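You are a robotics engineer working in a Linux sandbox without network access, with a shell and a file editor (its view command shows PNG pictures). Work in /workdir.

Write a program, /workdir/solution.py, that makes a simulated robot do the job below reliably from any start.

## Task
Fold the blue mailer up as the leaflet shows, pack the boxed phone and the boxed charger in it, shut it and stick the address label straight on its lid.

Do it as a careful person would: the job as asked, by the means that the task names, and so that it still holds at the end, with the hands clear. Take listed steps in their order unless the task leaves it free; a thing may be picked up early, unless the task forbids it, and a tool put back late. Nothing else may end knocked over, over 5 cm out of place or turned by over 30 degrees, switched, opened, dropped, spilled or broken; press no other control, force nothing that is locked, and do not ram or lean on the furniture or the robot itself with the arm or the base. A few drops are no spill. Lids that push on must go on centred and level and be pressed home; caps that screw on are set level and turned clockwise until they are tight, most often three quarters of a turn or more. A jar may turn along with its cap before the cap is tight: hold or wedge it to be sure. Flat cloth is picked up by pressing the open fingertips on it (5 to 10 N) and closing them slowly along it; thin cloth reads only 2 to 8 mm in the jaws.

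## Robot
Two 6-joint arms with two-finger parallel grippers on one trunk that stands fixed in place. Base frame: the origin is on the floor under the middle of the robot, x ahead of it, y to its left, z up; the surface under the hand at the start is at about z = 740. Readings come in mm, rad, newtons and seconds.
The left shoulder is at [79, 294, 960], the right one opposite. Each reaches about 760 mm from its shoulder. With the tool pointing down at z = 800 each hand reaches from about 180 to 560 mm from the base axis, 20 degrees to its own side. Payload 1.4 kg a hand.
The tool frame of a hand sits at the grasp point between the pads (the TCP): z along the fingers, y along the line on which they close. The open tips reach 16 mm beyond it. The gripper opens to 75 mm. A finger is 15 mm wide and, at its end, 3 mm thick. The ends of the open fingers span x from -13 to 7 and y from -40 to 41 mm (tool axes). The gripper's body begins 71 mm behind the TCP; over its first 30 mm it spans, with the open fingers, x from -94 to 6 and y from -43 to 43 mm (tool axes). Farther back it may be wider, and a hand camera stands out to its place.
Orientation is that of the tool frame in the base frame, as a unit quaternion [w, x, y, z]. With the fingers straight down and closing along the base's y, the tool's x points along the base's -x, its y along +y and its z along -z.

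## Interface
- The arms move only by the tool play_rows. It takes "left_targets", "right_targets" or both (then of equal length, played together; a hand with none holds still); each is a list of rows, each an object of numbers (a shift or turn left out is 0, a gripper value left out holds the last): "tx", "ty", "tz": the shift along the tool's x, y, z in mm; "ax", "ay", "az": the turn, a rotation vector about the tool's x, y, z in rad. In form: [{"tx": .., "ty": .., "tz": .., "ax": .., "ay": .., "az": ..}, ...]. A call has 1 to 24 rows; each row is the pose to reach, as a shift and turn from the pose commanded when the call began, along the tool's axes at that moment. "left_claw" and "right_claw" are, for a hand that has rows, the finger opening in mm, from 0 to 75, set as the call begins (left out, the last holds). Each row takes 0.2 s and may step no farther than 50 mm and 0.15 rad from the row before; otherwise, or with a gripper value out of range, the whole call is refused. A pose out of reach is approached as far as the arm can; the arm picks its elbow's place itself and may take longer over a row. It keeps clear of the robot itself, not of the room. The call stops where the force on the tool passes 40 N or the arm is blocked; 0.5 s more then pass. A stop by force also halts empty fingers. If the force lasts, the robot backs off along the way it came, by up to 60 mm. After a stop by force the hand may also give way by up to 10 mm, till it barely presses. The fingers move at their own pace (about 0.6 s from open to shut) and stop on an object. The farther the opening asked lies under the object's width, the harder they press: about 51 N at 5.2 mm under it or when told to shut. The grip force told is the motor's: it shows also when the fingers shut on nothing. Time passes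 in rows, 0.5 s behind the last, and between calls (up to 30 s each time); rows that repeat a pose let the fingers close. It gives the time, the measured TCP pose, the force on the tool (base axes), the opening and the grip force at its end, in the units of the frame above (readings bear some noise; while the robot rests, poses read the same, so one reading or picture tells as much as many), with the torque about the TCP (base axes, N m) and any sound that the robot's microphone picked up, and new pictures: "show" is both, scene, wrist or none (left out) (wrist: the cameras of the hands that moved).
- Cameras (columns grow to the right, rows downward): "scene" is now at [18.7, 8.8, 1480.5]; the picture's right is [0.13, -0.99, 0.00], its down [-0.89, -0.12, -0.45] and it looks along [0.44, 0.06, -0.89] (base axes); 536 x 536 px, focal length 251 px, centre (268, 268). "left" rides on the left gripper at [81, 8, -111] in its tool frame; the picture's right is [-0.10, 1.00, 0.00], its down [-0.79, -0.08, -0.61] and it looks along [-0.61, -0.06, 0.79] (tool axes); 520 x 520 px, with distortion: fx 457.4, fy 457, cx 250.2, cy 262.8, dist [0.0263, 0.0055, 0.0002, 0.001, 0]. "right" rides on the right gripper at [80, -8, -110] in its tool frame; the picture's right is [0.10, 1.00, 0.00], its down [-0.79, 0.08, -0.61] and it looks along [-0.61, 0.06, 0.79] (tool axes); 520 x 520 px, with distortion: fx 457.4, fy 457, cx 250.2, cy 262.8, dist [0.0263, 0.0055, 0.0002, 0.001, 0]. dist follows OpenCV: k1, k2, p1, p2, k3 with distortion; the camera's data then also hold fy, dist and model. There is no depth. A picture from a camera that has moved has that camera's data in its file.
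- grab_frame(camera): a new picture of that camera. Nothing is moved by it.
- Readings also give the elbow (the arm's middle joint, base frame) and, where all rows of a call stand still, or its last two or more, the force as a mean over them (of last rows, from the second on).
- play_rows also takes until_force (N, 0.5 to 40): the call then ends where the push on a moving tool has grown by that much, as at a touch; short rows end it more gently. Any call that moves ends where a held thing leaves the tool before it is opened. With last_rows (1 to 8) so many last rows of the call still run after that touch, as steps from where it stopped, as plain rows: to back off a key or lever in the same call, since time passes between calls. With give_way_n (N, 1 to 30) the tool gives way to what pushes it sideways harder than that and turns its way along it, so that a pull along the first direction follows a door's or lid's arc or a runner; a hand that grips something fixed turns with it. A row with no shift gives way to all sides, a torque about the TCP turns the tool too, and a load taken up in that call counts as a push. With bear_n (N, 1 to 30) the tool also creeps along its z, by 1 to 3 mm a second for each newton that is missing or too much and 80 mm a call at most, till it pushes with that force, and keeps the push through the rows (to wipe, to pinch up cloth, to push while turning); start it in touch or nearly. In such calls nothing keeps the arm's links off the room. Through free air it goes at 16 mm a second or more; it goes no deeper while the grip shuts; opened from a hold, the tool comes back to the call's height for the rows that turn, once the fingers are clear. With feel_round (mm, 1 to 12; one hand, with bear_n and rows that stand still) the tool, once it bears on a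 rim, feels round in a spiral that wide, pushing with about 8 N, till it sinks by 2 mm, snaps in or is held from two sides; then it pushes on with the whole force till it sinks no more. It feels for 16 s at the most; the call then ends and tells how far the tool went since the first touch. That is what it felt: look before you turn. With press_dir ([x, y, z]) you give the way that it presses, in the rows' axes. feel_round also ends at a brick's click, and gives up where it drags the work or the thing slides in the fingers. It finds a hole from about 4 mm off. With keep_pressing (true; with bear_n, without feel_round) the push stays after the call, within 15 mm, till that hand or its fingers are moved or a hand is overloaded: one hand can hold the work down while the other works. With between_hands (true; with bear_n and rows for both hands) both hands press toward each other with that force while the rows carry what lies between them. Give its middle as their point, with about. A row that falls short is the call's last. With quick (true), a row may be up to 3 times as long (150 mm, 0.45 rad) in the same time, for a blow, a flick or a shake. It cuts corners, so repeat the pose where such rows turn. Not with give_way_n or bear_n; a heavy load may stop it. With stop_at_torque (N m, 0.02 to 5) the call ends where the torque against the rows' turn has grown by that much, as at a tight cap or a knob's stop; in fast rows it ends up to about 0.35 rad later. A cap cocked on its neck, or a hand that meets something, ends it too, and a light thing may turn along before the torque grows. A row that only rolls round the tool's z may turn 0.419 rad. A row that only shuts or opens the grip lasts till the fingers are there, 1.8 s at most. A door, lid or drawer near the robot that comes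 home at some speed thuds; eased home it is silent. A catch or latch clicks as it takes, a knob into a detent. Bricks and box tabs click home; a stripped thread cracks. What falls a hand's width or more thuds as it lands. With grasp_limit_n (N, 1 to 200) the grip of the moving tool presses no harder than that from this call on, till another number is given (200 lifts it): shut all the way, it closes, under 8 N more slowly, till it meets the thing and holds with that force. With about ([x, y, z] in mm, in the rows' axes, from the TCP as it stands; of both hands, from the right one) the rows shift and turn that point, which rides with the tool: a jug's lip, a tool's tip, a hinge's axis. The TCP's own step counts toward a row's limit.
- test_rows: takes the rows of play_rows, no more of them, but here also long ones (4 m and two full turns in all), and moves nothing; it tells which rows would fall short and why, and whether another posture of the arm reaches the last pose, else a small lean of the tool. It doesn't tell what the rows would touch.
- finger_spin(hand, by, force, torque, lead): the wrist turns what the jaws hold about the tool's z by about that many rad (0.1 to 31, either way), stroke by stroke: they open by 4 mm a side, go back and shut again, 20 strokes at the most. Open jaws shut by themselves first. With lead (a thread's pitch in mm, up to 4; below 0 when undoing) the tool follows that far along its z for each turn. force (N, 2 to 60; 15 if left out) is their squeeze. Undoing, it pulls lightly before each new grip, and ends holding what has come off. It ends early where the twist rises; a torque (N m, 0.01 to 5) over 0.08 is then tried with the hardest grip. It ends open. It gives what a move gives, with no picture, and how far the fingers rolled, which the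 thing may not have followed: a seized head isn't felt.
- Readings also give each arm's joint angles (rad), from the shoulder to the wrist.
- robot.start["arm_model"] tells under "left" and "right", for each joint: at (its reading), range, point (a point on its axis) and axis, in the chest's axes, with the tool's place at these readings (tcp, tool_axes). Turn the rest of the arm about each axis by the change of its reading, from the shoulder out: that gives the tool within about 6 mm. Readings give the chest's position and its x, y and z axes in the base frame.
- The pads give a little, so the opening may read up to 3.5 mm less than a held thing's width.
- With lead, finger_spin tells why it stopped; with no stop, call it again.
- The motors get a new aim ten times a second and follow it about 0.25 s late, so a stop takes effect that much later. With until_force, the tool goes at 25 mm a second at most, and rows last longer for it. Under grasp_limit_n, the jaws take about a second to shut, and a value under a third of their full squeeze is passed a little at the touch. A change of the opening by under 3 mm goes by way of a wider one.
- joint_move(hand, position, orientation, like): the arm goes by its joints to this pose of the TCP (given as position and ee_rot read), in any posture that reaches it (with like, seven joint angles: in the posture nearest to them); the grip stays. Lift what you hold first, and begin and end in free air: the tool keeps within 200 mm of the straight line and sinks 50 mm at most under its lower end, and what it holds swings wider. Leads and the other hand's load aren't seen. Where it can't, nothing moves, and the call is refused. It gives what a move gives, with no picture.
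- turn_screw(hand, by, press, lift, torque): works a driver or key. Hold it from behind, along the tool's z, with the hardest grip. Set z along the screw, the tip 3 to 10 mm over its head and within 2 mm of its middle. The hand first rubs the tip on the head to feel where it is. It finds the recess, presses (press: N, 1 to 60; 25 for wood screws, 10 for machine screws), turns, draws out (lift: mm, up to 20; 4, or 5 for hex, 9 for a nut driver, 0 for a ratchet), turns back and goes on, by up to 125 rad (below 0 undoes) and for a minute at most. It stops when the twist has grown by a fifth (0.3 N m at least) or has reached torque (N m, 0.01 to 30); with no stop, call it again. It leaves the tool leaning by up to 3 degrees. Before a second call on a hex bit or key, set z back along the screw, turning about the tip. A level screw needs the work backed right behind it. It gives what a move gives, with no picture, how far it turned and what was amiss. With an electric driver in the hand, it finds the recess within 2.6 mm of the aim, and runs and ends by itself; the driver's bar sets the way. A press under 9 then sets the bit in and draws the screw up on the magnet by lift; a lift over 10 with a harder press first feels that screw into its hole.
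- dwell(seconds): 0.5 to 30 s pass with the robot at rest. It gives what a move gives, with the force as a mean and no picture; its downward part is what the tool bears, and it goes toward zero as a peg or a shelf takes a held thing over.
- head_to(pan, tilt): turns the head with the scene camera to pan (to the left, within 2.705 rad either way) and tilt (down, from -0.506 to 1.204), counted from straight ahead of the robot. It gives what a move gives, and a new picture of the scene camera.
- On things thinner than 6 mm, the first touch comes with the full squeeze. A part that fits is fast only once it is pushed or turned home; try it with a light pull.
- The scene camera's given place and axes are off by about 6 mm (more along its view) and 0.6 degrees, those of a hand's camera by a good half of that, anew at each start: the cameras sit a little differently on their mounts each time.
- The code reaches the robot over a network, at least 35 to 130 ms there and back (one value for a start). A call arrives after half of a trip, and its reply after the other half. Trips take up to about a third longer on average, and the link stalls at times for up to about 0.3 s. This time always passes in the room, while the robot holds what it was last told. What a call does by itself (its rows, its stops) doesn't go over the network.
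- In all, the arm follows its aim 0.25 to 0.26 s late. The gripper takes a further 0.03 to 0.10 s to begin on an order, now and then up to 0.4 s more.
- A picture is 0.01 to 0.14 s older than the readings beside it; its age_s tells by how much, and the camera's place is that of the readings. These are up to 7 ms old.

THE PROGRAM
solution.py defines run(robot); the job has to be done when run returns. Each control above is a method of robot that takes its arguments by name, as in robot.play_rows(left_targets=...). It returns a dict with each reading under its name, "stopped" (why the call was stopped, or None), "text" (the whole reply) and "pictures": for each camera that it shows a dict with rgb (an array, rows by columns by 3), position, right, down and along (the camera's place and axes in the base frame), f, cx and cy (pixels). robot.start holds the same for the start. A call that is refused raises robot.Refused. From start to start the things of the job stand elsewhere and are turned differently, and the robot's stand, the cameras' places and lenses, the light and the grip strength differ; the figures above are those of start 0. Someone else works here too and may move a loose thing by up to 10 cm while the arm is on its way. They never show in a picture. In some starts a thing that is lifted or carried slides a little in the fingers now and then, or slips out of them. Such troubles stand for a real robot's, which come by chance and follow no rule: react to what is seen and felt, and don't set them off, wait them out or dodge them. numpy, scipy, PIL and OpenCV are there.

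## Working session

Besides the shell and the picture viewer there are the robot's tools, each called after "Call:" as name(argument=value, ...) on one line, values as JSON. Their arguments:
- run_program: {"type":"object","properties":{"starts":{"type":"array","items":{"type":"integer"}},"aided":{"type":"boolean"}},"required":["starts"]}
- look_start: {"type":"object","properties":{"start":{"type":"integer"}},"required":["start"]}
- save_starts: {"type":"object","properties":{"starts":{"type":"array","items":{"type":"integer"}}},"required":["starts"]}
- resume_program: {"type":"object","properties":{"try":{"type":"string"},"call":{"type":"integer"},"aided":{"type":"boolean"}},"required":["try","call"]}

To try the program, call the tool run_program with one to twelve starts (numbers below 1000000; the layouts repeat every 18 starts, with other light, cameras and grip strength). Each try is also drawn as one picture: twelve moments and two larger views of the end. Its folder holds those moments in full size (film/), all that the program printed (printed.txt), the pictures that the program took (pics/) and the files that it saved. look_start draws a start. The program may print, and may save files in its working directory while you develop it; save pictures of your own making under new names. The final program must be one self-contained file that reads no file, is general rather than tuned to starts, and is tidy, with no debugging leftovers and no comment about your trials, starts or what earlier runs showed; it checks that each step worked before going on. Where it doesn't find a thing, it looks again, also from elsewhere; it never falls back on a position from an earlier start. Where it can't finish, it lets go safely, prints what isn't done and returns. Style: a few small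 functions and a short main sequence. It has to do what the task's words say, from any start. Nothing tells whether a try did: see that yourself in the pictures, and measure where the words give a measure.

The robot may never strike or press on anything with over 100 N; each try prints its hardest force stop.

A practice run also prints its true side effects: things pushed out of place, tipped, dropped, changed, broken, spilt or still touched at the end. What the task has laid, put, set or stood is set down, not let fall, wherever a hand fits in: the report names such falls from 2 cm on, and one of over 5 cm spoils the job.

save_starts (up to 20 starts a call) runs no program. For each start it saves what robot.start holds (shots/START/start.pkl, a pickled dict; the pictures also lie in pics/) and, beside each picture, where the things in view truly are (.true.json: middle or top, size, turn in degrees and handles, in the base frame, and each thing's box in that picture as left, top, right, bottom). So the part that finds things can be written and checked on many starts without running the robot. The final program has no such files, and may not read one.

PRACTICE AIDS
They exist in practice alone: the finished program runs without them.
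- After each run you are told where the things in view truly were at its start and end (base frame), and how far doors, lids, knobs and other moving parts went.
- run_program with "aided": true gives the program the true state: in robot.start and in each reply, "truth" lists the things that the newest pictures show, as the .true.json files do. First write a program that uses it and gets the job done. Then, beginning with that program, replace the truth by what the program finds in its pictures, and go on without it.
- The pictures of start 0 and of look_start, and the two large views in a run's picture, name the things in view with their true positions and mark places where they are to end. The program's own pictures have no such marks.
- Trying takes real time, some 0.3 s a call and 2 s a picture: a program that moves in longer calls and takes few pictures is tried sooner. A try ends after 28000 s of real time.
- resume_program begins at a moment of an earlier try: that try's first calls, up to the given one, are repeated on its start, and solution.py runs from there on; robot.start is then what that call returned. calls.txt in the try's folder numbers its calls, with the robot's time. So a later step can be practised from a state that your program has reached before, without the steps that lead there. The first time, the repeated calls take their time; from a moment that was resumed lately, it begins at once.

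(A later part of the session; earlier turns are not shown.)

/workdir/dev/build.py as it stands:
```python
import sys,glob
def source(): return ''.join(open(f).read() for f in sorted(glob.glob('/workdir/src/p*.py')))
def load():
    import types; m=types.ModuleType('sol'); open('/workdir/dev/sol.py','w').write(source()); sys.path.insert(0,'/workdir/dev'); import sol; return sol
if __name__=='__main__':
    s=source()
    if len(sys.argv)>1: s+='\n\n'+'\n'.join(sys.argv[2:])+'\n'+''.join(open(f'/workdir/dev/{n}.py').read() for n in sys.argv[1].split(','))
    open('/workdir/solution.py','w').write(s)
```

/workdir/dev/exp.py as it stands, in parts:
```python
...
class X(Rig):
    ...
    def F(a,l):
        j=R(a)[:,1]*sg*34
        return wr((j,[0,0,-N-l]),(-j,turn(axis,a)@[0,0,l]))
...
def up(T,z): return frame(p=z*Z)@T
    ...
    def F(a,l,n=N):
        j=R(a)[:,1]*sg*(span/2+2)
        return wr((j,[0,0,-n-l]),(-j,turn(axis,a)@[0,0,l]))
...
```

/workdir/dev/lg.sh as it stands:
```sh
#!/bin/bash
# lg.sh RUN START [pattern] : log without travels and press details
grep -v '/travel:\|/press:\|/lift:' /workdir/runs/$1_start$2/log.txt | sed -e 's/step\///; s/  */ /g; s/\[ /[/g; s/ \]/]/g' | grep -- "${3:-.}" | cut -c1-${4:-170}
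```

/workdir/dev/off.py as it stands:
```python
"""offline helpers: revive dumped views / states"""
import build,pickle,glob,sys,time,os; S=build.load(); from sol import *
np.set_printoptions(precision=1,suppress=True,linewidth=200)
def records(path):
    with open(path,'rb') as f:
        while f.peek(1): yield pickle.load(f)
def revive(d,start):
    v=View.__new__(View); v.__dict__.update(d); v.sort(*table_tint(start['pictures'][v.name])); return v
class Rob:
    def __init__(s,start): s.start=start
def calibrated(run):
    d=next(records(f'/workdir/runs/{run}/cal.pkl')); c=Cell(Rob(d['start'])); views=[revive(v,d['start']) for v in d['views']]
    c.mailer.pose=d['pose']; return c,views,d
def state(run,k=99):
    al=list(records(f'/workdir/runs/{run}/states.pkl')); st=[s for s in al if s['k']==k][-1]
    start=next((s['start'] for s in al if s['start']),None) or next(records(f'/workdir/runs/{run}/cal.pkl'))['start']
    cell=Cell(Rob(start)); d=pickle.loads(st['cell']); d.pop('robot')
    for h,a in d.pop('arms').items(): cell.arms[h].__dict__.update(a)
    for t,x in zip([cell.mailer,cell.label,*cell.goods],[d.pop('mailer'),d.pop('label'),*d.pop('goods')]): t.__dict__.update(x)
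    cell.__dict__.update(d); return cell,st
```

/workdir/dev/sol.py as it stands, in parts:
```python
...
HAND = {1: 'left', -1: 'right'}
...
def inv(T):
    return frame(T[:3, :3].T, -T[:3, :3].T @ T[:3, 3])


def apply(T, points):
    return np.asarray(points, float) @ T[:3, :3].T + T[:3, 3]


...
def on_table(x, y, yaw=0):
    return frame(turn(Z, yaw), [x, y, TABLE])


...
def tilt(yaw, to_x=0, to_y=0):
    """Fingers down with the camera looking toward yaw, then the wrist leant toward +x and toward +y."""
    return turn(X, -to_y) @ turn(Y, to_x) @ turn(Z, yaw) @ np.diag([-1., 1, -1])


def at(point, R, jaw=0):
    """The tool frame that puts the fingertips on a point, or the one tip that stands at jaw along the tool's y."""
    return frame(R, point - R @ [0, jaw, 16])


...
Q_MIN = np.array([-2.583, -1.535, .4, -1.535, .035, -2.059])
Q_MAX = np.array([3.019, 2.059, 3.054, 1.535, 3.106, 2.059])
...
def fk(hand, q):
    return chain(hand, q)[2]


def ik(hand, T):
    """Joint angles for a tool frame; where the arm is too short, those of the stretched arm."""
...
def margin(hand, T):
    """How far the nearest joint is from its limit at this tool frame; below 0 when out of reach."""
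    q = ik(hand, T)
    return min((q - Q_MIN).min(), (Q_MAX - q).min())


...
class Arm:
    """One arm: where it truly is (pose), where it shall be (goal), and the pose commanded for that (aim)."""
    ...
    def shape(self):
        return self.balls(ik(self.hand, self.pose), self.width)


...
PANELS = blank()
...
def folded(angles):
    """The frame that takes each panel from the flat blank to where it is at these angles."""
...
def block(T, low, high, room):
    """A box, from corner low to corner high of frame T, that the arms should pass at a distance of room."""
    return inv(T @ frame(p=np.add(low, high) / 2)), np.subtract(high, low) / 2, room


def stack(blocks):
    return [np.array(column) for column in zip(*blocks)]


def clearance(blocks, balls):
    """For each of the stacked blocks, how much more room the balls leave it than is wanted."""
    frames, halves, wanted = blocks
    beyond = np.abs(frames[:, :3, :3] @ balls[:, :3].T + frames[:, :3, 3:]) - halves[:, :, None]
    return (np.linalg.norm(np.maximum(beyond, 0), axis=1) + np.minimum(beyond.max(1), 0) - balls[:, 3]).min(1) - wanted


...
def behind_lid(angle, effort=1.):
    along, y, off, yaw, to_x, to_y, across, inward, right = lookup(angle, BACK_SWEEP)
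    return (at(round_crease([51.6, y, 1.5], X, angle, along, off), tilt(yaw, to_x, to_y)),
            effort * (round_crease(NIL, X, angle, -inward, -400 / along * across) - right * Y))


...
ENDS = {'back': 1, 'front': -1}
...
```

```bash
cd /workdir; for s in 7 10; do echo "--- $s"; tail -22 runs/082_start$s/log.txt | grep -v '^    \|^  File' | cut -c1-260 | tail -6; done; echo; bash dev/lg.sh 082 2 . 200 | tail -42 | grep -v '^ File\|^ ~\|^ ^' | head -24
```

```text
--- 7
<run_path>.Trouble: an arm could not reach

=== stop prepare FAILED Trouble('an arm could not reach') M[420 10 10.7] 
--- 10
<run_path>.Trouble: an arm could not reach

=== stop prepare FAILED Trouble('an arm could not reach') M[416 26 18.1] 

 CAL (np.float64(0.4858367974668165), 21) [2.8 0.0 -0.5] (8.9s)
 55 TRACK ['s', 'l', 'r'] err [2.6 0.6 -0.5] (0.5s)
 60 make_room/slide_good:1293 r [-163. -419.8 19.2] e[-0.7 -0.5 0.2] w28 g0 r6 | M[428 134 17.0] 
 69 make_room/slide_good:1293 r [17.7 -348.7 23.2] e[-0.3 3.8 0.2] w28 g0 r12 | M[428 134 17.0] 
 77 TRACK ['s', 'l'] err [2.0 0.7 -0.2] (0.4s)
 81 TRACK ['s', 'r'] err [2.8 -0.9 -0.5] (0.3s)
 83 slide_mailer/together:917 l [-2.6 239.6 14.8] e[-2.6 -0.4 8.8] w0 g40 r18 | M[428 134 17.0] 
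 83 slide_mailer/together:917 r [3.9 -239.8 8.] e[3.9 0.2 2.] w0 g41 r13 | M[428 134 17.0] 
 84 slide_mailer/together:917 l [0.9 229.2 14.9] e[0.9 3.2 14.9] w0 g41 r9 | M[423 152 15.0] 
 84 slide_mailer/together:917 r [2.3 -209.8 2.4] e[2.3 16.2 2.4] w0 g41 r11 | M[423 152 15.0] 
 ! 85 ['stopped in row 11 (left hand): the force on the tool passed its limit at 40 N (the readings are from after the stop); the commanded pose is now the measured one']
 85 slide_mailer/together:917 l [-2.2 195.6 14.7] e[0. 0. 0.] w0 g40 r1 | M[423 152 15.0] 
 85 slide_mailer/together:917 r [-56.9 -247.3 4.7] e[0. 0. 0.] w0 g41 r6 | M[423 152 15.0] 
Traceback (most recent call last):
<run_path>.Trouble: stopped in row 11 (left hand): the force on the tool passed its limit at 40 N (the readings are from after the stop); the commanded pose is now the measured one
=== stop prepare FAILED Trouble('stopped in row 11 (left hand): the force on the tool passed its limit at 40 N (the readings are from after the stop); the commanded pose is now the measured one') M[42
```

```bash
cd /workdir && bash dev/lg.sh 082 0 . 210 | grep -n '===\|TROUBLE\|!' | cut -c1-260; echo; bash dev/lg.sh 082 11 . 210 | grep '===\|TROUBLE\|!' | cut -c1-260
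```

```text
18:=== 0 start the front wall (call 77, clock 164, real 181, cpu 23) M[380 37 -1.0] 
33:=== 1 raise the back wall (call 119, clock 228, real 249, cpu 28) M[377 37 0.0] F=22
43:=== 2 lift the front wall (call 144, clock 282, real 306, cpu 32) M[378 33 -2.5] F=12 B=38
50:=== 3 fold the front wall (call 158, clock 309, real 334, cpu 33) M[377 34 -2.0] F=24 B=38
62:=== 4 fold the back wall (call 176, clock 344, real 373, cpu 35) M[388 32 -5.0] F=75 B=37
65: TROUBLE Trouble('a pose lies beyond the arm')
69:=== 5 fold the left back ear (call 188, clock 374, real 404, cpu 38) M[375 25 -5.3] t26 F=75 B=37
86: TROUBLE Trouble('the mailer has moved')
117:=== stop fold the left back ear FAILED Trouble('fold the left back ear') M[384 34 -4.6] F=73 B=34

=== 0 start the front wall (call 85, clock 179, real 202, cpu 23) M[374 46 1.0] 
=== 1 raise the back wall (call 119, clock 232, real 263, cpu 27) M[373 46 1.0] F=24
=== 2 lift the front wall (call 144, clock 284, real 319, cpu 32) M[373 41 -0.7] F=17 B=37
 ! 154 ['stopped in row 2 (left hand): the force on the tool passed its limit at 40 N (the readings are from after the stop); the commanded pose is now the measured one']
 TROUBLE Trouble('stopped in row 2 (left hand): the force on the tool passed its limit at 40 N (the readings are from after the stop); the commanded pose is now the measured one')
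=== 3 fold the front wall (call 161, clock 316, real 353, cpu 34) M[373 43 -1.0] F=26 B=36
=== 4 fold the back wall (call 196, clock 373, real 416, cpu 36) M[383 48 -1.0] F=79 B=34
=== 5 fold the left back ear (call 212, clock 412, real 459, cpu 39) M[380 48 -0.1] rbe=-5 F=79 B=78 lbe=-5
=== 6 right the back wall (call 234, clock 463, real 512, cpu 43) M[383 50 -0.4] rbe=-5 F=79 B=58 lbe=90
=== 7 fold the left front ear (call 242, clock 483, real 533, cpu 45) M[383 50 -0.5] rbe=-5 F=79 B=79 lbe=90
 ! 303 ['the left forearm leant on something, up to 7 N']
 ! 304 ['the left forearm leant on something, up to 5 N']
=== 8 right the front wall (call 308, clock 615, real 666, cpu 56) M[366 38 -1.1] rbe=-5 F=67 lfe=73 B=57 lbe=90
=== 9 fold the right back ear (call 316, clock 636, real 687, cpu 57) M[366 38 -1.3] rbe=-5 F=81 lfe=73 B=58 lbe=90
 TROUBLE Trouble('the mailer has moved')
=== stop fold the right back ear FAILED Trouble('fold the right back ear') M[364 28 -1.8] rbe=50 F=75 lfe=73 B=57 lbe=90
```

```bash
cd /workdir && for s in 7 10; do echo "--- $s"; grep -B3 -A1 '  !' runs/082_start$s/log.txt | cut -c1-330; done; echo; bash dev/lg.sh 082 0 . 175 | sed -n '50,75p'; echo;  bash dev/lg.sh 082 11 . 175 | sed -n '/=== 5/,$p' | grep -v slide_mailer | grep -v '^ [a-zF~^]' | head -70
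```

```text
--- 7
 36 learn_arms/travel:440        r [-81.9 -43.7  75.5] e[-2.4  0.7 -1.2] w75 g0 r4 | M[420 10 10.7] 
 38 learn_arms/travel:440        r [-122.9  -93.9  145.7] e[-1.4  0.8 -4.1] w75 g0 r4 | M[420 10 10.8] 
 40 learn_arms/travel:440        r [ -88.1 -155.8  150. ] e[ 0.3 -1.7 -1.7] w75 g0 r1 | M[420 10 10.8] 
   ! 43 ['right hand out of reach, approached as far as the arm can: row 2 (row 2: the arm would meet the other arm; short by 13.0 mm and 0.052 rad)']
 43 learn_arms/travel:440        r [-61.9  26.1 101.4] e[0. 0. 0.] w75 g0 r7 | M[420 10 10.7] 
--- 10
 36 learn_arms/travel:440        r [-142.4  -84.3  146.8] e[-2.9  1.3 -3. ] w75 g0 r7 | M[416 26 18.1] 
 38 learn_arms/travel:440        r [-48.3  56.8 119.7] e[3.5 0.8 0.6] w75 g0 r11 | M[416 26 18.1] 
 40 learn_arms/travel:440        r [-115.5 -149.9  150.3] e[-1.5 -1.3 -1.4] w75 g0 r6 | M[416 26 18.1] 
   ! 42 ['right hand out of reach, approached as far as the arm can: row 16 (row 16: the arm would meet the other arm; short by 19.0 mm and 0.087 rad)']
 42 learn_arms/travel:440        r [-66.3  42.3 104.9] e[0. 0. 0.] w75 g0 r2 | M[416 26 18.1] 

=== 3 fold the front wall (call 158, clock 309, real 334, cpu 33) M[377 34 -2.0] F=24 B=38
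164 fold_front:1029 l [-92.3 6.1 15.3] e[-5.3 1.3 5.4] w34 g24 r15 | M[375 34 -1.8] F=27 B=37
165 fold_front:1031 l [-86.5 6. 35.3] e[-0.3 1.2 4.9] w15 g23 r8 | M[375 34 -1.8] F=50 B=37
166 fold_front:1031 l [-55.3 6.2 48.2] e[-3.7 1.4 -1.3] w3 g23 r7 | M[375 34 -1.8] F=89 B=37
167 fold_front:1032 l [-25.6 6.9 38.8] e[-2.2 2.1 -1.6] w2 g51 r9 | M[375 34 -1.8] F=126 B=37
168 fold_front:1034 l [-7.1 10.7 26.4] e[7.8 3.9 -6.8] w26 g1 r3 | M[388 32 -5.2] F=124 B=37
169 fold_front:1035 l [-2.6 12.1 28.1] e[3.3 1.4 -2.6] w26 g1 r5 | M[388 32 -5.2] F=134 B=37
170 fold_front/bear_down:947 l [-2.8 11.6 26.7] e[-0.2 -0.4 -1.4] w26 g2 r11 | M[388 32 -5.4] F=135 B=37
171 fold_front/bear_down:947 l [-1.1 12.6 24.4] e[1.7 1. -2.3] w26 g3 r16 | M[388 32 -5.2] lfe=-3 F=138 rfe=-3 B=37
172 fold_front/bear_down:947 l [-0.2 12.8 22.6] e[0.8 0.2 -1.7] w26 g3 r20 | M[388 32 -5.2] lfe=-7 F=141 rfe=-7 B=37
173 fold_front:1037 l [-58.4 11.4 94.1] e[-0.2 -1.4 1.5] w25 g0 r4 | M[388 32 -5.2] F=75 B=37
176 TRACK ['s', 'l'] err [0.7 -0.1 -0.1] F:75/75 (0.7s)
=== 4 fold the back wall (call 176, clock 344, real 373, cpu 35) M[388 32 -5.0] F=75 B=37
179 fold_back:1044 l [211.9 45.7 75.9] e[-1.2 0.1 -2.8] w0 g40 r13 | M[388 32 -5.0] t1 F=75 B=37
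179 fold_back:1045 l [211.9 45.7 75.9] e[-1.2 0.1 -2.8] w0 g40 r13 | M[388 32 -5.0] t1 F=75 B=37
 TROUBLE Trouble('a pose lies beyond the arm')
180 let_go/let_go:1499 l [211.6 45.6 75.4] e[-0.4 -0.2 -0.5] w18 g0 r5 | M[388 31 -5.0] t3 F=75 B=37 ro=3
181 let_go/let_go:1499 r [10.4 -200.4 7.8] e[4.7 3.8 4.] w75 g0 r1 | M[391 30 -7.0] F=75 B=40
188 TRACK ['s', 'l', 'r'] err [23.9 -6.5 0.3] F:67/75 B:95/37 (0.9s)
=== 5 fold the left back ear (call 188, clock 374, real 404, cpu 38) M[375 25 -5.3] t26 F=75 B=37
192 TRACK ['s', 'l'] err [25.4 -7.5 0.2] F:66/75 B:95/37 (0.4s)
195 TRACK ['s', 'r'] err [24.6 -9.0 0.2] F:66/75 B:95/37 (0.4s)
197 slide_mailer/together:917 l [0.5 240.9 5.6] e[0.5 0.9 -0.4] w0 g39 r4 | M[373 25 -5.0] t26 F=75 B=37
197 slide_mailer/together:917 r [-3.5 -239.5 3.6] e[-3.5 0.5 -2.4] w0 g39 r4 | M[373 25 -5.0] t26 F=75 B=37
198 slide_mailer/together:917 l [-0.3 222.7 1.6] e[-0.3 -3.3 1.6] w0 g40 r6 | M[373 17 -5.0] t26 F=75 B=37
198 slide_mailer/together:917 r [-0.9 -228.4 1.8] e[-0.9 -2.4 1.8] w0 g38 r6 | M[373 17 -5.0] t26 F=75 B=37

=== 5 fold the left back ear (call 212, clock 412, real 459, cpu 39) M[380 48 -0.1] rbe=-5 F=79 B=78 lbe=-5
218 TRACK ['s', 'r'] err [0.9 -1.7 0.4] rbe:0/-5 lbe:-0/-5 (0.4s)
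226 fold_ear:1070 l [77. 111.4 11.8] e[-2.4 -2. -3.2] w0 g33 r2 | M[383 50 0.0] rbe=-5 F=79 B=77 lbe=-5
227 fold_ear:1071 l [26.7 94.1 17.2] e[5.2 -2.9 -2.8] w0 g33 r7 | M[383 50 0.0] rbe=-5 F=79 B=75 lbe=97
228 fold_ear:1072 l [50. 62.5 15.1] e[4. 0.1 -6.9] w0 g33 r6 | M[383 50 -0.1] rbe=-5 F=79 B=56 lbe=172
229 fold_ear:1073 l [7.5 82.6 57.5] e[6.6 0.2 -4.5] w0 g33 r6 | M[383 50 -0.4] rbe=-5 F=79 B=58 lbe=90
234 TRACK ['s', 'l'] err [1.0 -1.3 0.4] rbe:-0/-5 B:58/58 lbe:90/90 (1.1s)
=== 6 right the back wall (call 234, clock 463, real 512, cpu 43) M[383 50 -0.4] rbe=-5 F=79 B=58 lbe=90
237 right_wall:1082 l [57.6 119.9 117.3] e[-0.4 -2.1 -4.7] w0 g33 r3 | M[383 50 -0.1] rbe=-5 F=79 B=89 lbe=90 lw=10
238 right_wall:1083 l [77.4 162. 133.8] e[3.4 -0. -3.2] w0 g32 r5 | M[383 50 -0.1] rbe=-5 F=79 B=79 lbe=90
242 TRACK ['s', 'l'] err [1.5 -0.7 0.4] rbe:-0/-5 B:79/79 (0.9s)
=== 7 fold the left front ear (call 242, clock 483, real 533, cpu 45) M[383 50 -0.5] rbe=-5 F=79 B=79 lbe=90
246 fold_ear:1070 l [-92.8 108. 9.9] e[-5.8 -0.7 -5.1] w0 g40 r2 | M[383 50 -0.4] rbe=-5 F=79 B=79 lbe=90
247 fold_ear:1071 l [-17.9 98.3 14.3] e[3.6 1.3 -5.7] w0 g40 r7 | M[384 49 -1.2] rbe=-5 F=74 lfe=81 B=79 lbe=90
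248 fold_ear:1072 l [-32.2 83.3 9.9] e[13.8 21. -12.1] w0 g39 r10 | M[391 35 -7.6] rbe=-5 F=70 lfe=92 B=78 lbe=90
249 fold_ear:1073 l [4.4 88.1 56.8] e[5.4 5.8 -5.2] w0 g40 r5 | M[392 35 -8.0] rbe=-5 F=71 lfe=81 B=67 lbe=90
253 TRACK ['s', 'l'] err [1.4 -2.3 -0.0] rbe:-0/-5 F:71/71 lfe:46/47 (1.1s)
260 TRACK ['s', 'l'] err [0.4 0.5 0.1] rbe:-0/-5 (0.4s)
264 TRACK ['s', 'r'] err [0.8 -1.4 -0.2] rbe:-0/-5 (0.5s)
279 TRACK ['s', 'l', 'r'] err [1.7 -0.6 0.2] rbe:-0/-5 (0.6s)
283 TRACK ['s', 'r'] err [0.5 -1.0 0.2] rbe:0/-5 (0.5s)
301 fold_ear:1070 l [-91.6 107.9 9.] e[-4.5 -0.8 -6.] w0 g43 r7 | M[365 39 -0.2] rbe=-5 F=71 lfe=47 B=67 lbe=90
302 fold_ear:1071 l [-16.8 94.4 17.1] e[4.7 -2.6 -2.9] w0 g43 r7 | M[365 39 -0.2] rbe=-5 F=71 lfe=96 B=67 lbe=90
 ! 303 ['the left forearm leant on something, up to 7 N']
303 fold_ear:1072 l [-26.7 68.4 22.] e[19.3 6. 0.] w0 g43 r7 | M[366 38 -1.0] rbe=-5 F=67 lfe=140 B=64 lbe=124
 ! 304 ['the left forearm leant on something, up to 5 N']
304 fold_ear:1073 l [3.8 84.4 57.1] e[4.8 2. -4.9] w0 g43 r4 | M[366 38 -1.0] rbe=-5 F=67 lfe=74 B=53 lbe=90 lw=-2
308 TRACK ['s', 'l'] err [1.3 -1.5 0.2] rbe:-0/-5 F:67/67 lfe:73/73 (1.0s)
=== 8 right the front wall (call 308, clock 615, real 666, cpu 56) M[366 38 -1.1] rbe=-5 F=67 lfe=73 B=57 lbe=90
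311 right_wall:1082 l [-77.3 61.4 47.2] e[-8.3 1.4 -0.8] w0 g43 r5 | M[366 38 -1.2] rbe=-5 F=91 lfe=73 B=58 lbe=90
312 right_wall:1083 l [-80.6 98.8 57.8] e[4.4 -1.2 -5.2] w0 g42 r5 | M[366 38 -1.3] rbe=-5 F=81 lfe=73 B=58 lbe=90
316 TRACK ['s', 'l'] err [1.5 -1.1 0.3] rbe:-0/-5 F:81/81 (0.7s)
=== 9 fold the right back ear (call 316, clock 636, real 687, cpu 57) M[366 38 -1.3] rbe=-5 F=81 lfe=73 B=58 lbe=90
323 TRACK ['s', 'l'] err [1.2 0.9 -0.1] rbe:-0/-5 lbe:94/90 (0.5s)
 TROUBLE Trouble('the mailer has moved')
324 let_go/let_go:1499 l [0.6 38.8 16.7] e[2.1 0.7 -6.6] w18 g0 r2 | M[354 36 -4.0] rbe=-5 F=75 lfe=73 B=59 lbe=90
329 TRACK ['s', 'l', 'r'] err [0.8 -0.9 0.1] rbe:-5/-5 B:59/59 (1.5s)
333 TRACK ['s', 'l'] err [-0.5 0.3 0.2] B:56/59 (0.4s)
337 TRACK ['s', 'r'] err [-0.9 -1.8 0.4] (0.4s)
352 TRACK ['s', 'l', 'r'] err [0.5 -0.3 -0.3] (0.6s)
356 TRACK ['s', 'l'] err [0.9 0.3 0.1] (0.5s)
364 fold_ear:1070 r [79.1 -112.1 14.2] e[-0.3 1.3 -0.8] w0 g43 r6 | M[363 28 -2.2] rbe=-3 F=75 lfe=73 B=61 lbe=90
365 fold_ear:1071 r [15.7 -99.4 14.4] e[-5.8 -2.4 -5.6] w0 g43 r5 | M[363 28 -2.2] rbe=78 F=75 lfe=73 B=69 lbe=90
366 fold_ear:1072 r [34.5 -69. 7.6] e[-11.5 -6.7 -14.4] w0 g44 r5 | M[364 28 -1.8] rbe=94 F=75 lfe=73 B=42 lbe=90
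367 fold_ear:1073 r [-3.5 -87.2 57.3] e[-4.5 -4.9 -4.7] w0 g43 r7 | M[364 28 -1.8] rbe=50 F=75 lfe=73 B=57 lbe=90
372 TRACK ['s', 'r'] err [0.3 0.8 -0.0] rbe:50/50 B:57/57 (1.2s)
Traceback (most recent call last):
<run_path>.Trouble: fold the right back ear
=== stop fold the right back ear FAILED Trouble('fold the right back ear') M[364 28 -1.8] rbe=50 F=75 lfe=73 B=57 lbe=90
```

```bash
cd /workdir && cat dev/geo.py dev/holdopt.py
```

```text
import sys; sys.path.insert(0,'/workdir/dev')
from ctl import *
from scipy.spatial import cKDTree, ConvexHull
def skin(V,step=5.):
    V=np.array(V,float); out=[]
    for s in ConvexHull(V).simplices:
        a,b,c=V[s]; n=int(max(np.linalg.norm(a-b),np.linalg.norm(a-c),np.linalg.norm(b-c))/step)+1
        out+=[a+(b-a)*i/n+(c-a)*j/n for i in range(n+1) for j in range(n+1-i)]
    out=np.array(out); _,i=np.unique(np.round(out/step*1.5),axis=0,return_index=True); return np.r_[out[i],V]
def box(x,y,z): return [(a,b,c) for a in x for b in y for c in z]
def cyl(c0,c1,r):
    c0,c1=np.array(c0,float),np.array(c1,float); d=(c1-c0)/np.linalg.norm(c1-c0); u=np.cross(d,[.3,.5,.8]); u/=np.linalg.norm(u); v=np.cross(d,u)
    return [c+r*(np.cos(a)*u+np.sin(a)*v) for c in (c0,c1) for a in np.arange(12)*np.pi/6]
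FING=np.r_[skin(box((-6,6),(0,3),(16,))+box((-40,6),(0,10),(-25,))),skin(box((-40,6),(0,10),(-25,))+box((-70,6),(0,24),(-62,))),skin(box((-90,6),(0,24),(-71,-62)))]
RACK=skin(box((-70,-20),(-57,57),(-73,-88)))
BODY=skin(box((-94,6),(-43,43),(-71,-101))); MOT=skin(cyl([-44,0,-100],[-44,0,-195],30))
CAM={h:skin(box((72,105),(8*s-14,8*s+14),(-138,-105))) for h,s in SIDE.items()}; STALK=skin(box((-20,80),(-4,4),(-128,-120)))
def parts(h,T,w):
    q=ik(h,T); P,A,_=chain(h,q)
    d={'fing':apply(T,np.r_[FING+[0,w/2,0],(FING+[0,w/2,0])*[1,-1,1]]),'body':apply(T,np.r_[BODY,RACK] if w<45 else BODY),'mot':apply(T,MOT),'cam':apply(T,CAM[h]),'stalk':apply(T,STALK)}
    d['w5']=skin(cyl(P[4]-SIDE[h]*A[4]*10,P[4]+SIDE[h]*A[4]*70,30),8); d['w4']=skin(cyl(P[3]-A[3]*35,P[3]+A[3]*35,30),8)
    d['fore']=skin(cyl(P[3],P[3]+(P[2]-P[3])*.6,30),10)
    return d
def dist(A,B):
    out=[]
    for a in A:
        t=cKDTree(A[a])
        for b in B: out.append((t.query(B[b],distance_upper_bound=150)[0].min(),a,b))
    return sorted(out)

from box import *
def boxdist(P,angles):
    """distance of points (mailer frame) to each panel"""
    F=folded(angles); out={}
    for n,(_,_,_,poly) in PANELS.items():
        Q=apply(inv(F[n]),P); A=np.array(poly,float); E=np.roll(A,-1,0)-A; N=np.c_[E[:,1],-E[:,0]]/np.linalg.norm(E,axis=1)[:,None]
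        N*=np.sign(((A-A.mean(0))*N).sum(1))[:,None]
        d=np.maximum(((Q[:,None,:2]-A)*N).sum(2).max(1),0); out[n]=np.hypot(d,np.maximum(np.abs(Q[:,2]-1.5)-1.5,0))
    return out
def touching(h,T,w,M,angles,lim=4):
    o=[]
    for part,P in parts(h,T,w).items():
        if part in('fore','w4','w5'): continue
        Q=apply(inv(M),P); far=np.linalg.norm(apply(inv(T),P)[:,2:]-16,axis=1)>14
        for n,d in boxdist(Q[far],angles).items():
            if d.min()<lim: o.append(f"{h[0]}.{part}~{n if isinstance(n,str) else n[0]+'+-'[n[1]<0]}:{d.min():.0f}")
        if Q[far,2].min()<lim: o.append(f'{h[0]}.{part}~table:{Q[far,2].min():.0f}')
    return o
from grid import *
import grid
def dist(A,B): return cdist(A[:,:3],B[:,:3])-A[:,3:]-B[:,3]
def evaluate(spot,point,R,jaws,push,ys=(20,60)):
    out=dict(arm=1e3,finger=1e3,box=1e3,xmin=0,reach=9); push=np.r_[push,NIL][:6]
    for side in (1,-1):
        h=HAND[-side]; F=np.diag([1.,side,1,1]); T=F@at(point,R)@F; w=np.r_[F[:3,:3]@push[:3],side*F[:3,:3]@push[3:]]
        W=[r for r in REC if r[1][0]==(h,spot) and r[2]!=h]
        if not W: continue
        for y in ys:
            M=on_table(380,y); H=c.arms[h].balls(ik(h,M@T),jaws); HA=c.arms[h].balls(aim(h,M@T,w),jaws)
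            key=(spot,side,y)
            if key not in CACHE: CACHE[key]=np.array([c.arms[r[2]].balls(ik(r[2],M@r[3]),r[5]) for r in W]),stack([block(M@P,*b,0) for A in {str(r[1][1]):r[1][1] for r in W}.values() for (n,P),b in zip(folded(A).items(),BOUNDS) if n!='base'])
            WB,blocks=CACHE[key]
            for HH in (H,HA):
                d=dist(WB[:,20:].reshape(-1,4),HH[20:]).min(1).reshape(len(W),-1).min(1)
                if d.min()<out['arm']: out['arm']=d.min(); out['who']=W[d.argmin()][0]
            out['finger']=min(out['finger'],dist(WB.reshape(-1,4),H).min())
            out['box']=min(out['box'],clearance(blocks,H[[i for i in range(len(H)) if i not in(0,1,10,11)]]).min())
            out['reach']=min(out['reach'],*(margin(h,on_table(x,y,a)@T) for x in (350,400) for a in (-8,8)))
            out['xmin']=max(out['xmin'],380-min(clearance(plate,B)[0] for B in (H,HA)))
    return out
CACHE={}
if __name__=='__main__':
  for spot,(point,R,jaws,push) in HOLDS.items(): print(spot,{k:v if isinstance(v,str) else round(float(v),2) for k,v in evaluate(spot,point,R,jaws,push).items()})
  for spot,pts in (('base',[[x,y,4] for x in(-12,5) for y in (-40,-25)]),('goods',[[-8,-18,42]]),('wall',[[-4,-87.5,66]])):
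    res=[]
    for p in pts:
      for yaw in (-90,-60,-30,0,30,60,90):
        for tx in (-35,-20,-10,0):
          for ty in (-5,-15,-25,-35):
            o=evaluate(spot,p,tilt(yaw,tx,ty),0,HOLDS[spot][3])
            res.append((min(o['arm']-25,2*(o['box']-2),(365-o['xmin']),200*(o['reach']-.08),o['finger']-8),p,yaw,tx,ty,o))
    for r in sorted(res,key=lambda r:-r[0])[:6]: print(spot,round(r[0]),r[1:5],{k:v if isinstance(v,str) else round(float(v),2) for k,v in r[5].items()})
```

```bash
cd /workdir && cd dev && G=.7 W=2 python3 tv.py 082_start11 253 308; ls ../runs/082_start11/film | head -20
```

```text
00_0s.png
01_54s.png
02_120s.png
03_157s.png
04_226s.png
05_316s.png
06_450s.png
07_529s.png
08_604s.png
09_653s.png
10_703s.png
11_750s.png
```

View /workdir/v/t.png

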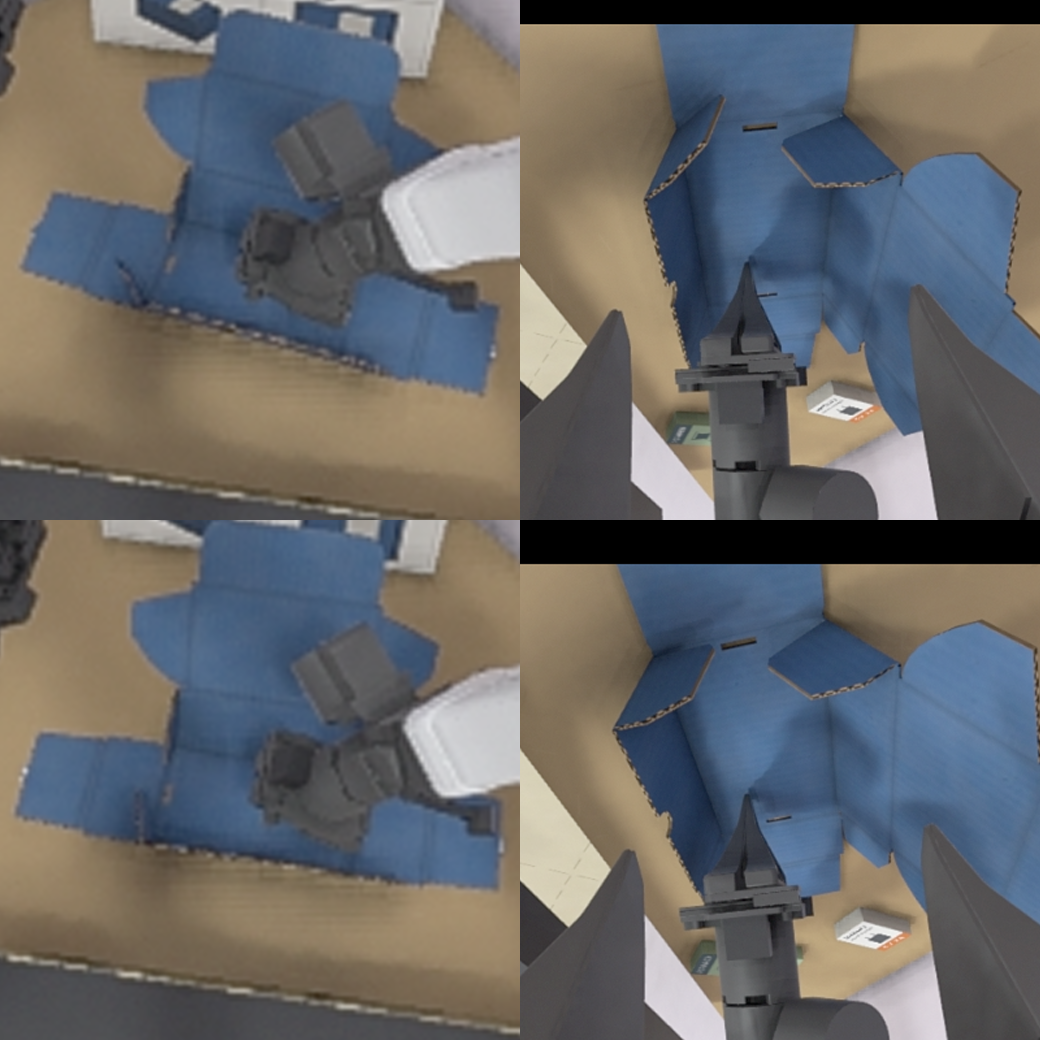

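```bash
cd /workdir && head -c 900 runs/082_start11/calls.txt; ls runs/082_start11; cat > dev/fine.py <<'EOF'
"""fine gripper/box geometry for designing paths (uses src)"""
import build,sys; S=build.load(); from sol import *
from scipy.spatial import ConvexHull
np.set_printoptions(precision=1,suppress=True,linewidth=200)
def skin(V,step=5.):
    V=np.array(V,float); out=[]
    for s in ConvexHull(V).simplices:
        a,b,c=V[s]; n=int(max(np.linalg.norm(a-b),np.linalg.norm(a-c),np.linalg.norm(b-c))/step)+1
        out+=[a+(b-a)*i/n+(c-a)*j/n for i in range(n+1) for j in range(n+1-i)]
    out=np.array(out); _,i=np.unique(np.round(out/step),axis=0,return_index=True); return np.r_[out[i],V]
def bx(x,y,z): return [(a,b,c) for a in x for b in y for c in z]
def cyl(c0,c1,r):
    c0,c1=np.array(c0,float),np.array(c1,float); d=(c1-c0)/np.linalg.norm(c1-c0); u=np.cross(d,[.3,.5,.8]); u/=np.linalg.norm(u); v=np.cross(d,u)
    return [c+r*(np.cos(a)*u+np.sin(a)*v) for c in (c0,c1) for a in np.arange(12)*np.pi/6]
FING=np.r_[skin(bx((-6,6),(0,3),(16,))+bx((-40,6),(0,10),(-25,)),4),skin(bx((-40,6),(0,10),(-25,))+bx((-70,6),(0,24),(-62,)),7),skin(bx((-90,6),(0,24),(-71,-62)),12)]
REST=np.r_[skin(bx((-70,-20),(-57,57),(-73,-88)),12),skin(bx((-94,6),(-43,43),(-71,-101)),12),skin(cyl([-44,0,-100],[-44,0,-195],30),16),skin(bx((72,105),(-6,22),(-138,-105)),14),skin(bx((-20,80),(-4,4),(-128,-120)),14)]
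def cloud(w): f=FING+[0,w/2,0]; return np.r_[f,f*[1,-1,1],REST]
POLY={}
for n,(*_,A) in PANELS.items():
    A=A[ConvexHull(A).vertices]; E=np.roll(A,-1,0)-A; N=np.c_[E[:,1],-E[:,0]]/np.linalg.norm(E,axis=1)[:,None]; POLY[n]=(N,(A*N).sum(1))
def pdist(P,F,n):
    """signed distance of points (mailer frame) to a panel"""
    Q=apply(inv(F[n]),P); N,c=POLY[n]; d=(Q[:,:2]@N.T-c).max(1); h=np.abs(Q[:,2]-1.5)-1.5
    return np.where((d>0)|(h>0),np.hypot(np.maximum(d,0),np.maximum(h,0)),np.maximum(d,h))
PLATE=stack([block(np.eye(4),[-77,-420,815],[162,420,858],12),block(np.eye(4),[-50,-50,873],[50,50,1500],30)])
class Stub: 
    def __init__(s,h): s.hand,s.load=h,np.zeros((0,4))
def balls(h,q,w): return Arm.balls(Stub(h),q,w)
def placed(T,side,x,y,yaw=0): F=np.diag([1.,side,1,1]); return on_table(x,y,yaw)@F@T@F
def reach(T,sides=(1,-1),xs=(365,390),ys=(20,50),yaws=(-3,3)):
    return min(margin(HAND[s],placed(T,s,x,y,a)) for s in sides for x in xs for y in ys for a in yaws)
def plate(T,w,sides=(1,-1),x=360,y=35): return min(clearance(PLATE,balls(HAND[s],ik(HAND[s],placed(T,s,x,y)),w)).min() for s in sides)
EOF
cat > dev/earopt.py <<'EOF'
from fine import *
wall=sys.argv[1]; end=ENDS[wall]; ear=(wall+' ear',1); C=cloud(0); up=16-C[:,2]
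ST=[(-12,78),(15,80),(45,80),(70,78),(95,74),(120,68),(140,63),(155,60)]
r,h=float(sys.argv[2]),float(sys.argv[3])
grid=[(a,b,c) for a in range(-40,91,10) for b in range(-35,36,5) for c in range(20,56,5)]
cost=[];info=[]
for th,W in ST:
    A={'front':80,'back':68,('front ear',1):85 if end>0 else 0}; A.update({wall:W,ear:th}); F=folded(A)
    others=[F]+([folded({**A,'back':62}),folded({**A,'back':78})] if end<0 else [folded({**A,'back':W+6}),folded({**A,'back':W-6})])
    face=apply(F[ear],[end*(51.6+h),90+r,0]); n=-F[ear][:3,2]; row=[];inf=[]
    for g in grid:
        R=tilt(*g); tipc=C[up<6]@R.T-16*R[:,2]; tip=face-n*(tipc@n).min(); T=at(tip,R); P=apply(T,C)
        floor=P[up>12,2].min()-3
        if floor<6: row.append(-50); inf.append(None); continue
        e=(pdist(P[up>12],F,ear)/np.minimum(up[up>12]/20,3)).min()
        w=pdist(P,F,wall).min()
        o=min(pdist(P,G,k).min() for G in others for k in (['back',('wing',1),'lid','tuck',('back ear',1)] if end<0 else [('wing',1),'lid','tuck','front',('front ear',1)]))
        sc=min(2.5*e+2,w+4,o-2,floor-2,12)
        m=p=None
        if sc>-6: m=reach(T); p=plate(T,0); sc=min(sc,100*m-2,p+6)
        row.append(sc if m is not None else -30); inf.append((tip,e,w,o,floor,m,p))
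    cost.append(-np.array(row)); info.append(inf)
G=np.array(grid,float); D=cdist(G*[.6,1,1],G*[.6,1,1]); acc=np.exp(cost[0]/4); back=[]
for c in cost[1:]:
    tot=acc[:,None]+(D/45)**2; back.append(tot.argmin(0)); acc=tot.min(0)+np.exp(c/4)
k=[acc.argmin()]
for b in back[::-1]: k.insert(0,b[k[0]])
for (th,W),j,c,inf in zip(ST,k,cost,info):
    tip,*rest=inf[j]; print(th,W,grid[j],tip,'score %.1f best %.1f'%(-c[j],-c.min()),'ear %.1f wall %.0f other %.0f floor %.0f reach %.2f plate %.0f'%tuple(rest))
EOF
cd dev; (time python3 earopt.py front 33 17) > /tmp/f.txt 2>&1 & (time python3 earopt.py back 33 17) > /tmp/b.txt 2>&1; wait; cat /tmp/f.txt /tmp/b.txt
```

```text
1 1.2 s joint_move
2 2.9 s joint_move
3 4.1 s joint_move
4 5.8 s joint_move
5 5.9 s grab_frame
6 7.5 s joint_move
7 9.0 s joint_move
8 14.5 s play_rows
9 14.6 s grab_frame
10 17.4 s play_rows
11 17.5 s grab_frame
12 22.7 s play_rows
13 22.7 s grab_frame
14 28.4 s play_rows
15 28.4 s grab_frame
16 33.2 s play_rows
17 33.3 s grab_frame
18 38.7 s play_rows
19 38.7 s grab_frame
20 42.3 s play_rows
21 42.3 s grab_frame
22 46.1 s play_rows
23 46.1 s grab_frame
24 49.3 s play_rows
25 49.4 s grab_frame
26 54.3 s play_rows
27 54.4 s grab_frame
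28 60.1 s play_rows
29 63.3 s play_rows
30 68.9 s play_rows
31 69.0 s grab_frame
32 71.9 s play_rows
33 72.0 s grab_frame
34 75.0 s play_rows
35 75.1 s grab_frame
36 79.3 s play_rows
37 79.3 s grab_frame
38 82.7 s play_rows
39 82.8 s grab_frame
40 85.6 s play_rows
41 85.7 s grab_frame
42 89.5 s play_rows
43 89.5 s grab_frame
44 92.6 s play_rows
45 92.7 s grcal.pkl
calls.txt
film
film.png
log.txt
looks.pkl
pics
printed.txt
solution.py
states.pkl
-12 78 (60, -25, 40) [-70.  120.5  15. ] score 1.3 best 1.3 ear -0.3 wall 28 other 116 floor 9 reach 0.09 plate -3
15 80 (60, -25, 40) [-51.  123.2  18.9] score 11.3 best 12.0 ear 5.1 wall 28 other 98 floor 13 reach 0.16 plate 14
45 80 (60, -25, 40) [-35.4 117.2  21.6] score 12.0 best 12.0 ear 9.9 wall 26 other 83 floor 16 reach 0.22 plate 29
70 78 (60, -25, 40) [-27.  107.5  24.1] score 12.0 best 12.0 ear 11.3 wall 26 other 75 floor 19 reach 0.21 plate 38
95 74 (60, -25, 40) [-24.1  93.7  27.1] score 12.0 best 12.0 ear 11.0 wall 23 other 73 floor 21 reach 0.18 plate 42
120 68 (60, -20, 40) [-28.1  79.8  29.3] score 12.0 best 12.0 ear 8.7 wall 21 other 66 floor 25 reach 0.18 plate 51
140 63 (60, -15, 40) [-35.5  69.3  28.8] score 12.0 best 12.0 ear 7.1 wall 18 other 58 floor 26 reach 0.20 plate 56
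155 60 (60, -15, 40) [-42.7  62.9  26.3] score 12.0 best 12.0 ear 4.7 wall 12 other 61 floor 23 reach 0.17 plate 48

real	1m56.542s
user	1m54.746s
sys	0m0.351s
-12 78 (20, 15, 45) [ 69.7 120.6  15. ] score 0.6 best 0.9 ear -0.5 wall 29 other 19 floor 7 reach 0.05 plate 70
15 80 (20, 10, 45) [ 53.2 123.8  18.5] score 12.0 best 12.0 ear 4.6 wall 31 other 18 floor 16 reach 0.39 plate 78
45 80 (20, 0, 50) [ 36.7 118.6  21.4] score 12.0 best 12.0 ear 8.3 wall 30 other 21 floor 16 reach 0.66 plate 85
70 78 (20, -10, 50) [ 27.1 107.6  24.1] score 12.0 best 12.0 ear 10.5 wall 28 other 18 floor 23 reach 0.66 plate 81
95 74 (20, -15, 55) [24.3 91.9 27. ] score 12.0 best 12.0 ear 14.9 wall 26 other 20 floor 17 reach 0.60 plate 68
120 68 (20, -20, 55) [30.2 75.9 28.5] score 12.0 best 12.0 ear 16.5 wall 21 other 15 floor 19 reach 0.62 plate 65
140 63 (20, -25, 55) [37.9 67.1 27.5] score 12.0 best 12.0 ear 13.9 wall 17 other 19 floor 19 reach 0.57 plate 65
155 60 (20, -25, 55) [44.5 62.  25.2] score 12.0 best 12.0 ear 9.7 wall 11 other 15 floor 16 reach 0.59 plate 71

real	1m56.461s
user	1m55.627s
sys	0m0.343s
```

```bash
cd /workdir/dev && cat > t3.py <<'EOF'
from off import *
names=['f']*20+['p%d'%i for i in range(9)]+['rack','rack','mot1','mot2','cam','st0','st1','st2','st3','w5']+['fore%d'%i for i in range(7)]+['up%d'%i for i in range(4)]
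for run in ('082_start7','082_start10'):
    c,st=state(run); B={h:a.balls(a.q,75) for h,a in c.arms.items()}
    d=cdist(B['left'][:,:3],B['right'][:,:3])-B['left'][:,3:]-B['right'][:,3]
    for k in np.argsort(d.ravel())[:5]: i,j=divmod(k,d.shape[1]); print(run,names[i],names[j],round(d[i,j]),end=' | ')
    print(); print({h:(fk(h,a.q)[:3,3],a.q) for h,a in c.arms.items()})
EOF
python3 t3.py; cat > t4.py <<'EOF'
from fine import *
for a in (12,20,28,36,45,55,65,75,88,105,120,135):
    T=behind_lid(a)[0]; print(a,[[round(margin('left',on_table(x,35,yaw)@T),2) for x in (375,390,405)] for yaw in (-6,0,6)], np.minimum(ik('left',on_table(390,35)@T)-Q_MIN,Q_MAX-ik('left',on_table(390,35)@T)).argmin())
EOF
python3 t4.py | sed 's/np.float64//g'
```

```text
12 [[(0.43), (0.18), (-0.16)], [(0.7), (0.55), (0.36)], [(0.92), (0.8), (0.66)]] 2
20 [[(0.47), (0.25), (-0.16)], [(0.74), (0.6), (0.42)], [(0.81), (0.81), (0.71)]] 2
28 [[(0.56), (0.37), (0.05)], [(0.66), (0.66), (0.52)], [(0.71), (0.71), (0.71)]] 4
36 [[(0.41), (0.13), (-0.16)], [(0.62), (0.57), (0.38)], [(0.66), (0.66), (0.66)]] 2
45 [[(0.2), (-0.16), (-0.16)], [(0.58), (0.43), (0.18)], [(0.61), (0.61), (0.61)]] 2
55 [[(0.11), (-0.16), (-0.16)], [(0.57), (0.38), (0.08)], [(0.63), (0.63), (0.57)]] 2
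65 [[(0.14), (-0.16), (-0.16)], [(0.51), (0.38), (0.09)], [(0.66), (0.66), (0.56)]] 2
75 [[(0.26), (0.12), (-0.16)], [(0.48), (0.4), (0.31)], [(0.66), (0.6), (0.54)]] 3
88 [[(0.3), (0.22), (0.12)], [(0.46), (0.41), (0.34)], [(0.61), (0.57), (0.52)]] 3
105 [[(0.27), (0.21), (0.15)], [(0.38), (0.33), (0.28)], [(0.49), (0.45), (0.4)]] 3
120 [[(0.35), (0.29), (0.23)], [(0.44), (0.39), (0.34)], [(0.47), (0.48), (0.44)]] 3
135 [[(0.57), (0.52), (0.47)], [(0.48), (0.5), (0.51)], [(0.38), (0.39), (0.41)]] 5Traceback (most recent call last):
  File "/workdir/dev/t3.py", line 4, in <module>
    c,st=state(run); B={h:a.balls(a.q,75) for h,a in c.arms.items()}
         ~~~~~^^^^^
  File "/workdir/dev/off.py", line 16, in state
    start=next((s['start'] for s in al if s['start']),None) or next(records(f'/workdir/runs/{run}/cal.pkl'))['start']
                                                               ~~~~^^^^^^^^^^^^^^^^^^^^^^^^^^^^^^^^^^^^^^^^^
  File "/workdir/dev/off.py", line 5, in records
    with open(path,'rb') as f:
         ~~~~^^^^^^^^^^^
FileNotFoundError: [Errno 2] No such file or directory: '/workdir/runs/082_start7/cal.pkl'
```

```bash
cd /workdir/dev && sed -i "s|or next(records(f'/workdir/runs/{run}/cal.pkl'))\['start'\]|or (next(records(f'/workdir/runs/{run}/cal.pkl'))['start'] if os.path.exists(f'/workdir/runs/{run}/cal.pkl') else pickle.load(open('/workdir/shots/0/start.pkl','rb')))|" off.py && python3 t3.py; cat clr2.py | head -20
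```

```text
082_start7 f w5 34 | 082_start7 p6 w5 39 | 082_start7 f w5 45 | 082_start7 p7 w5 51 | 082_start7 f w5 52 | 
{'left': (array([430.1, 217.4, 987.4]), array([ 0.2,  0.4,  1.3,  1.4,  1.2, -1.5])), 'right': (array([345.5,  33.4, 859.1]), array([0.9, 0.8, 1.2, 1. , 1.8, 0.2]))}
082_start10 f w5 33 | 082_start10 p6 w5 43 | 082_start10 f w5 46 | 082_start10 f w5 50 | 082_start10 rack w5 55 | 
{'left': (array([436.3, 225.5, 986.7]), array([ 0.1,  0.4,  1.3,  1.4,  1.2, -1.5])), 'right': (array([339.2,  47.7, 862.6]), array([1. , 0.8, 1.2, 1. , 1.9, 0.2]))}
import sys; sys.path.insert(0,'/workdir/dev')
from ctl import *
import pickle,re,collections
from scipy.optimize import least_squares
np.set_printoptions(precision=1,suppress=True,linewidth=200)
D=pickle.load(open('/workdir/runs/018_start0/probe.pkl','rb')); C=collections.Counter()
S=[]
for d in D:
    m=re.findall(r'(\w+) hand would fall short: row [\d, ]+ \(row (\d+): (.*?); short by ([\d.]+) mm and ([\d.]+)',d['text'])
    C[tuple((a,c[-12:],b=='1') for a,b,c,_,_ in m)]+=1
    S.append((d['P'],m))
if __name__=='__main__':
    for k,v in C.most_common(): print(v,k)
    w=lambda T:apply(T,[-44,0,-166])
    for hyp in ('same','last'):
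        for h in SIDE:
            o='left' if h=='right' else 'right'
            v=[np.linalg.norm(w(P[h][int(k)-1])-w(P[o][int(k)-1 if hyp=='same' else -1])) for P,m in S for a,k,c,_,_ in m if a==h and 'other' in c and k!='1']
            if v: print(hyp,h,len(v),np.percentile(v,[0,10,30,50,70,90,100]))
```

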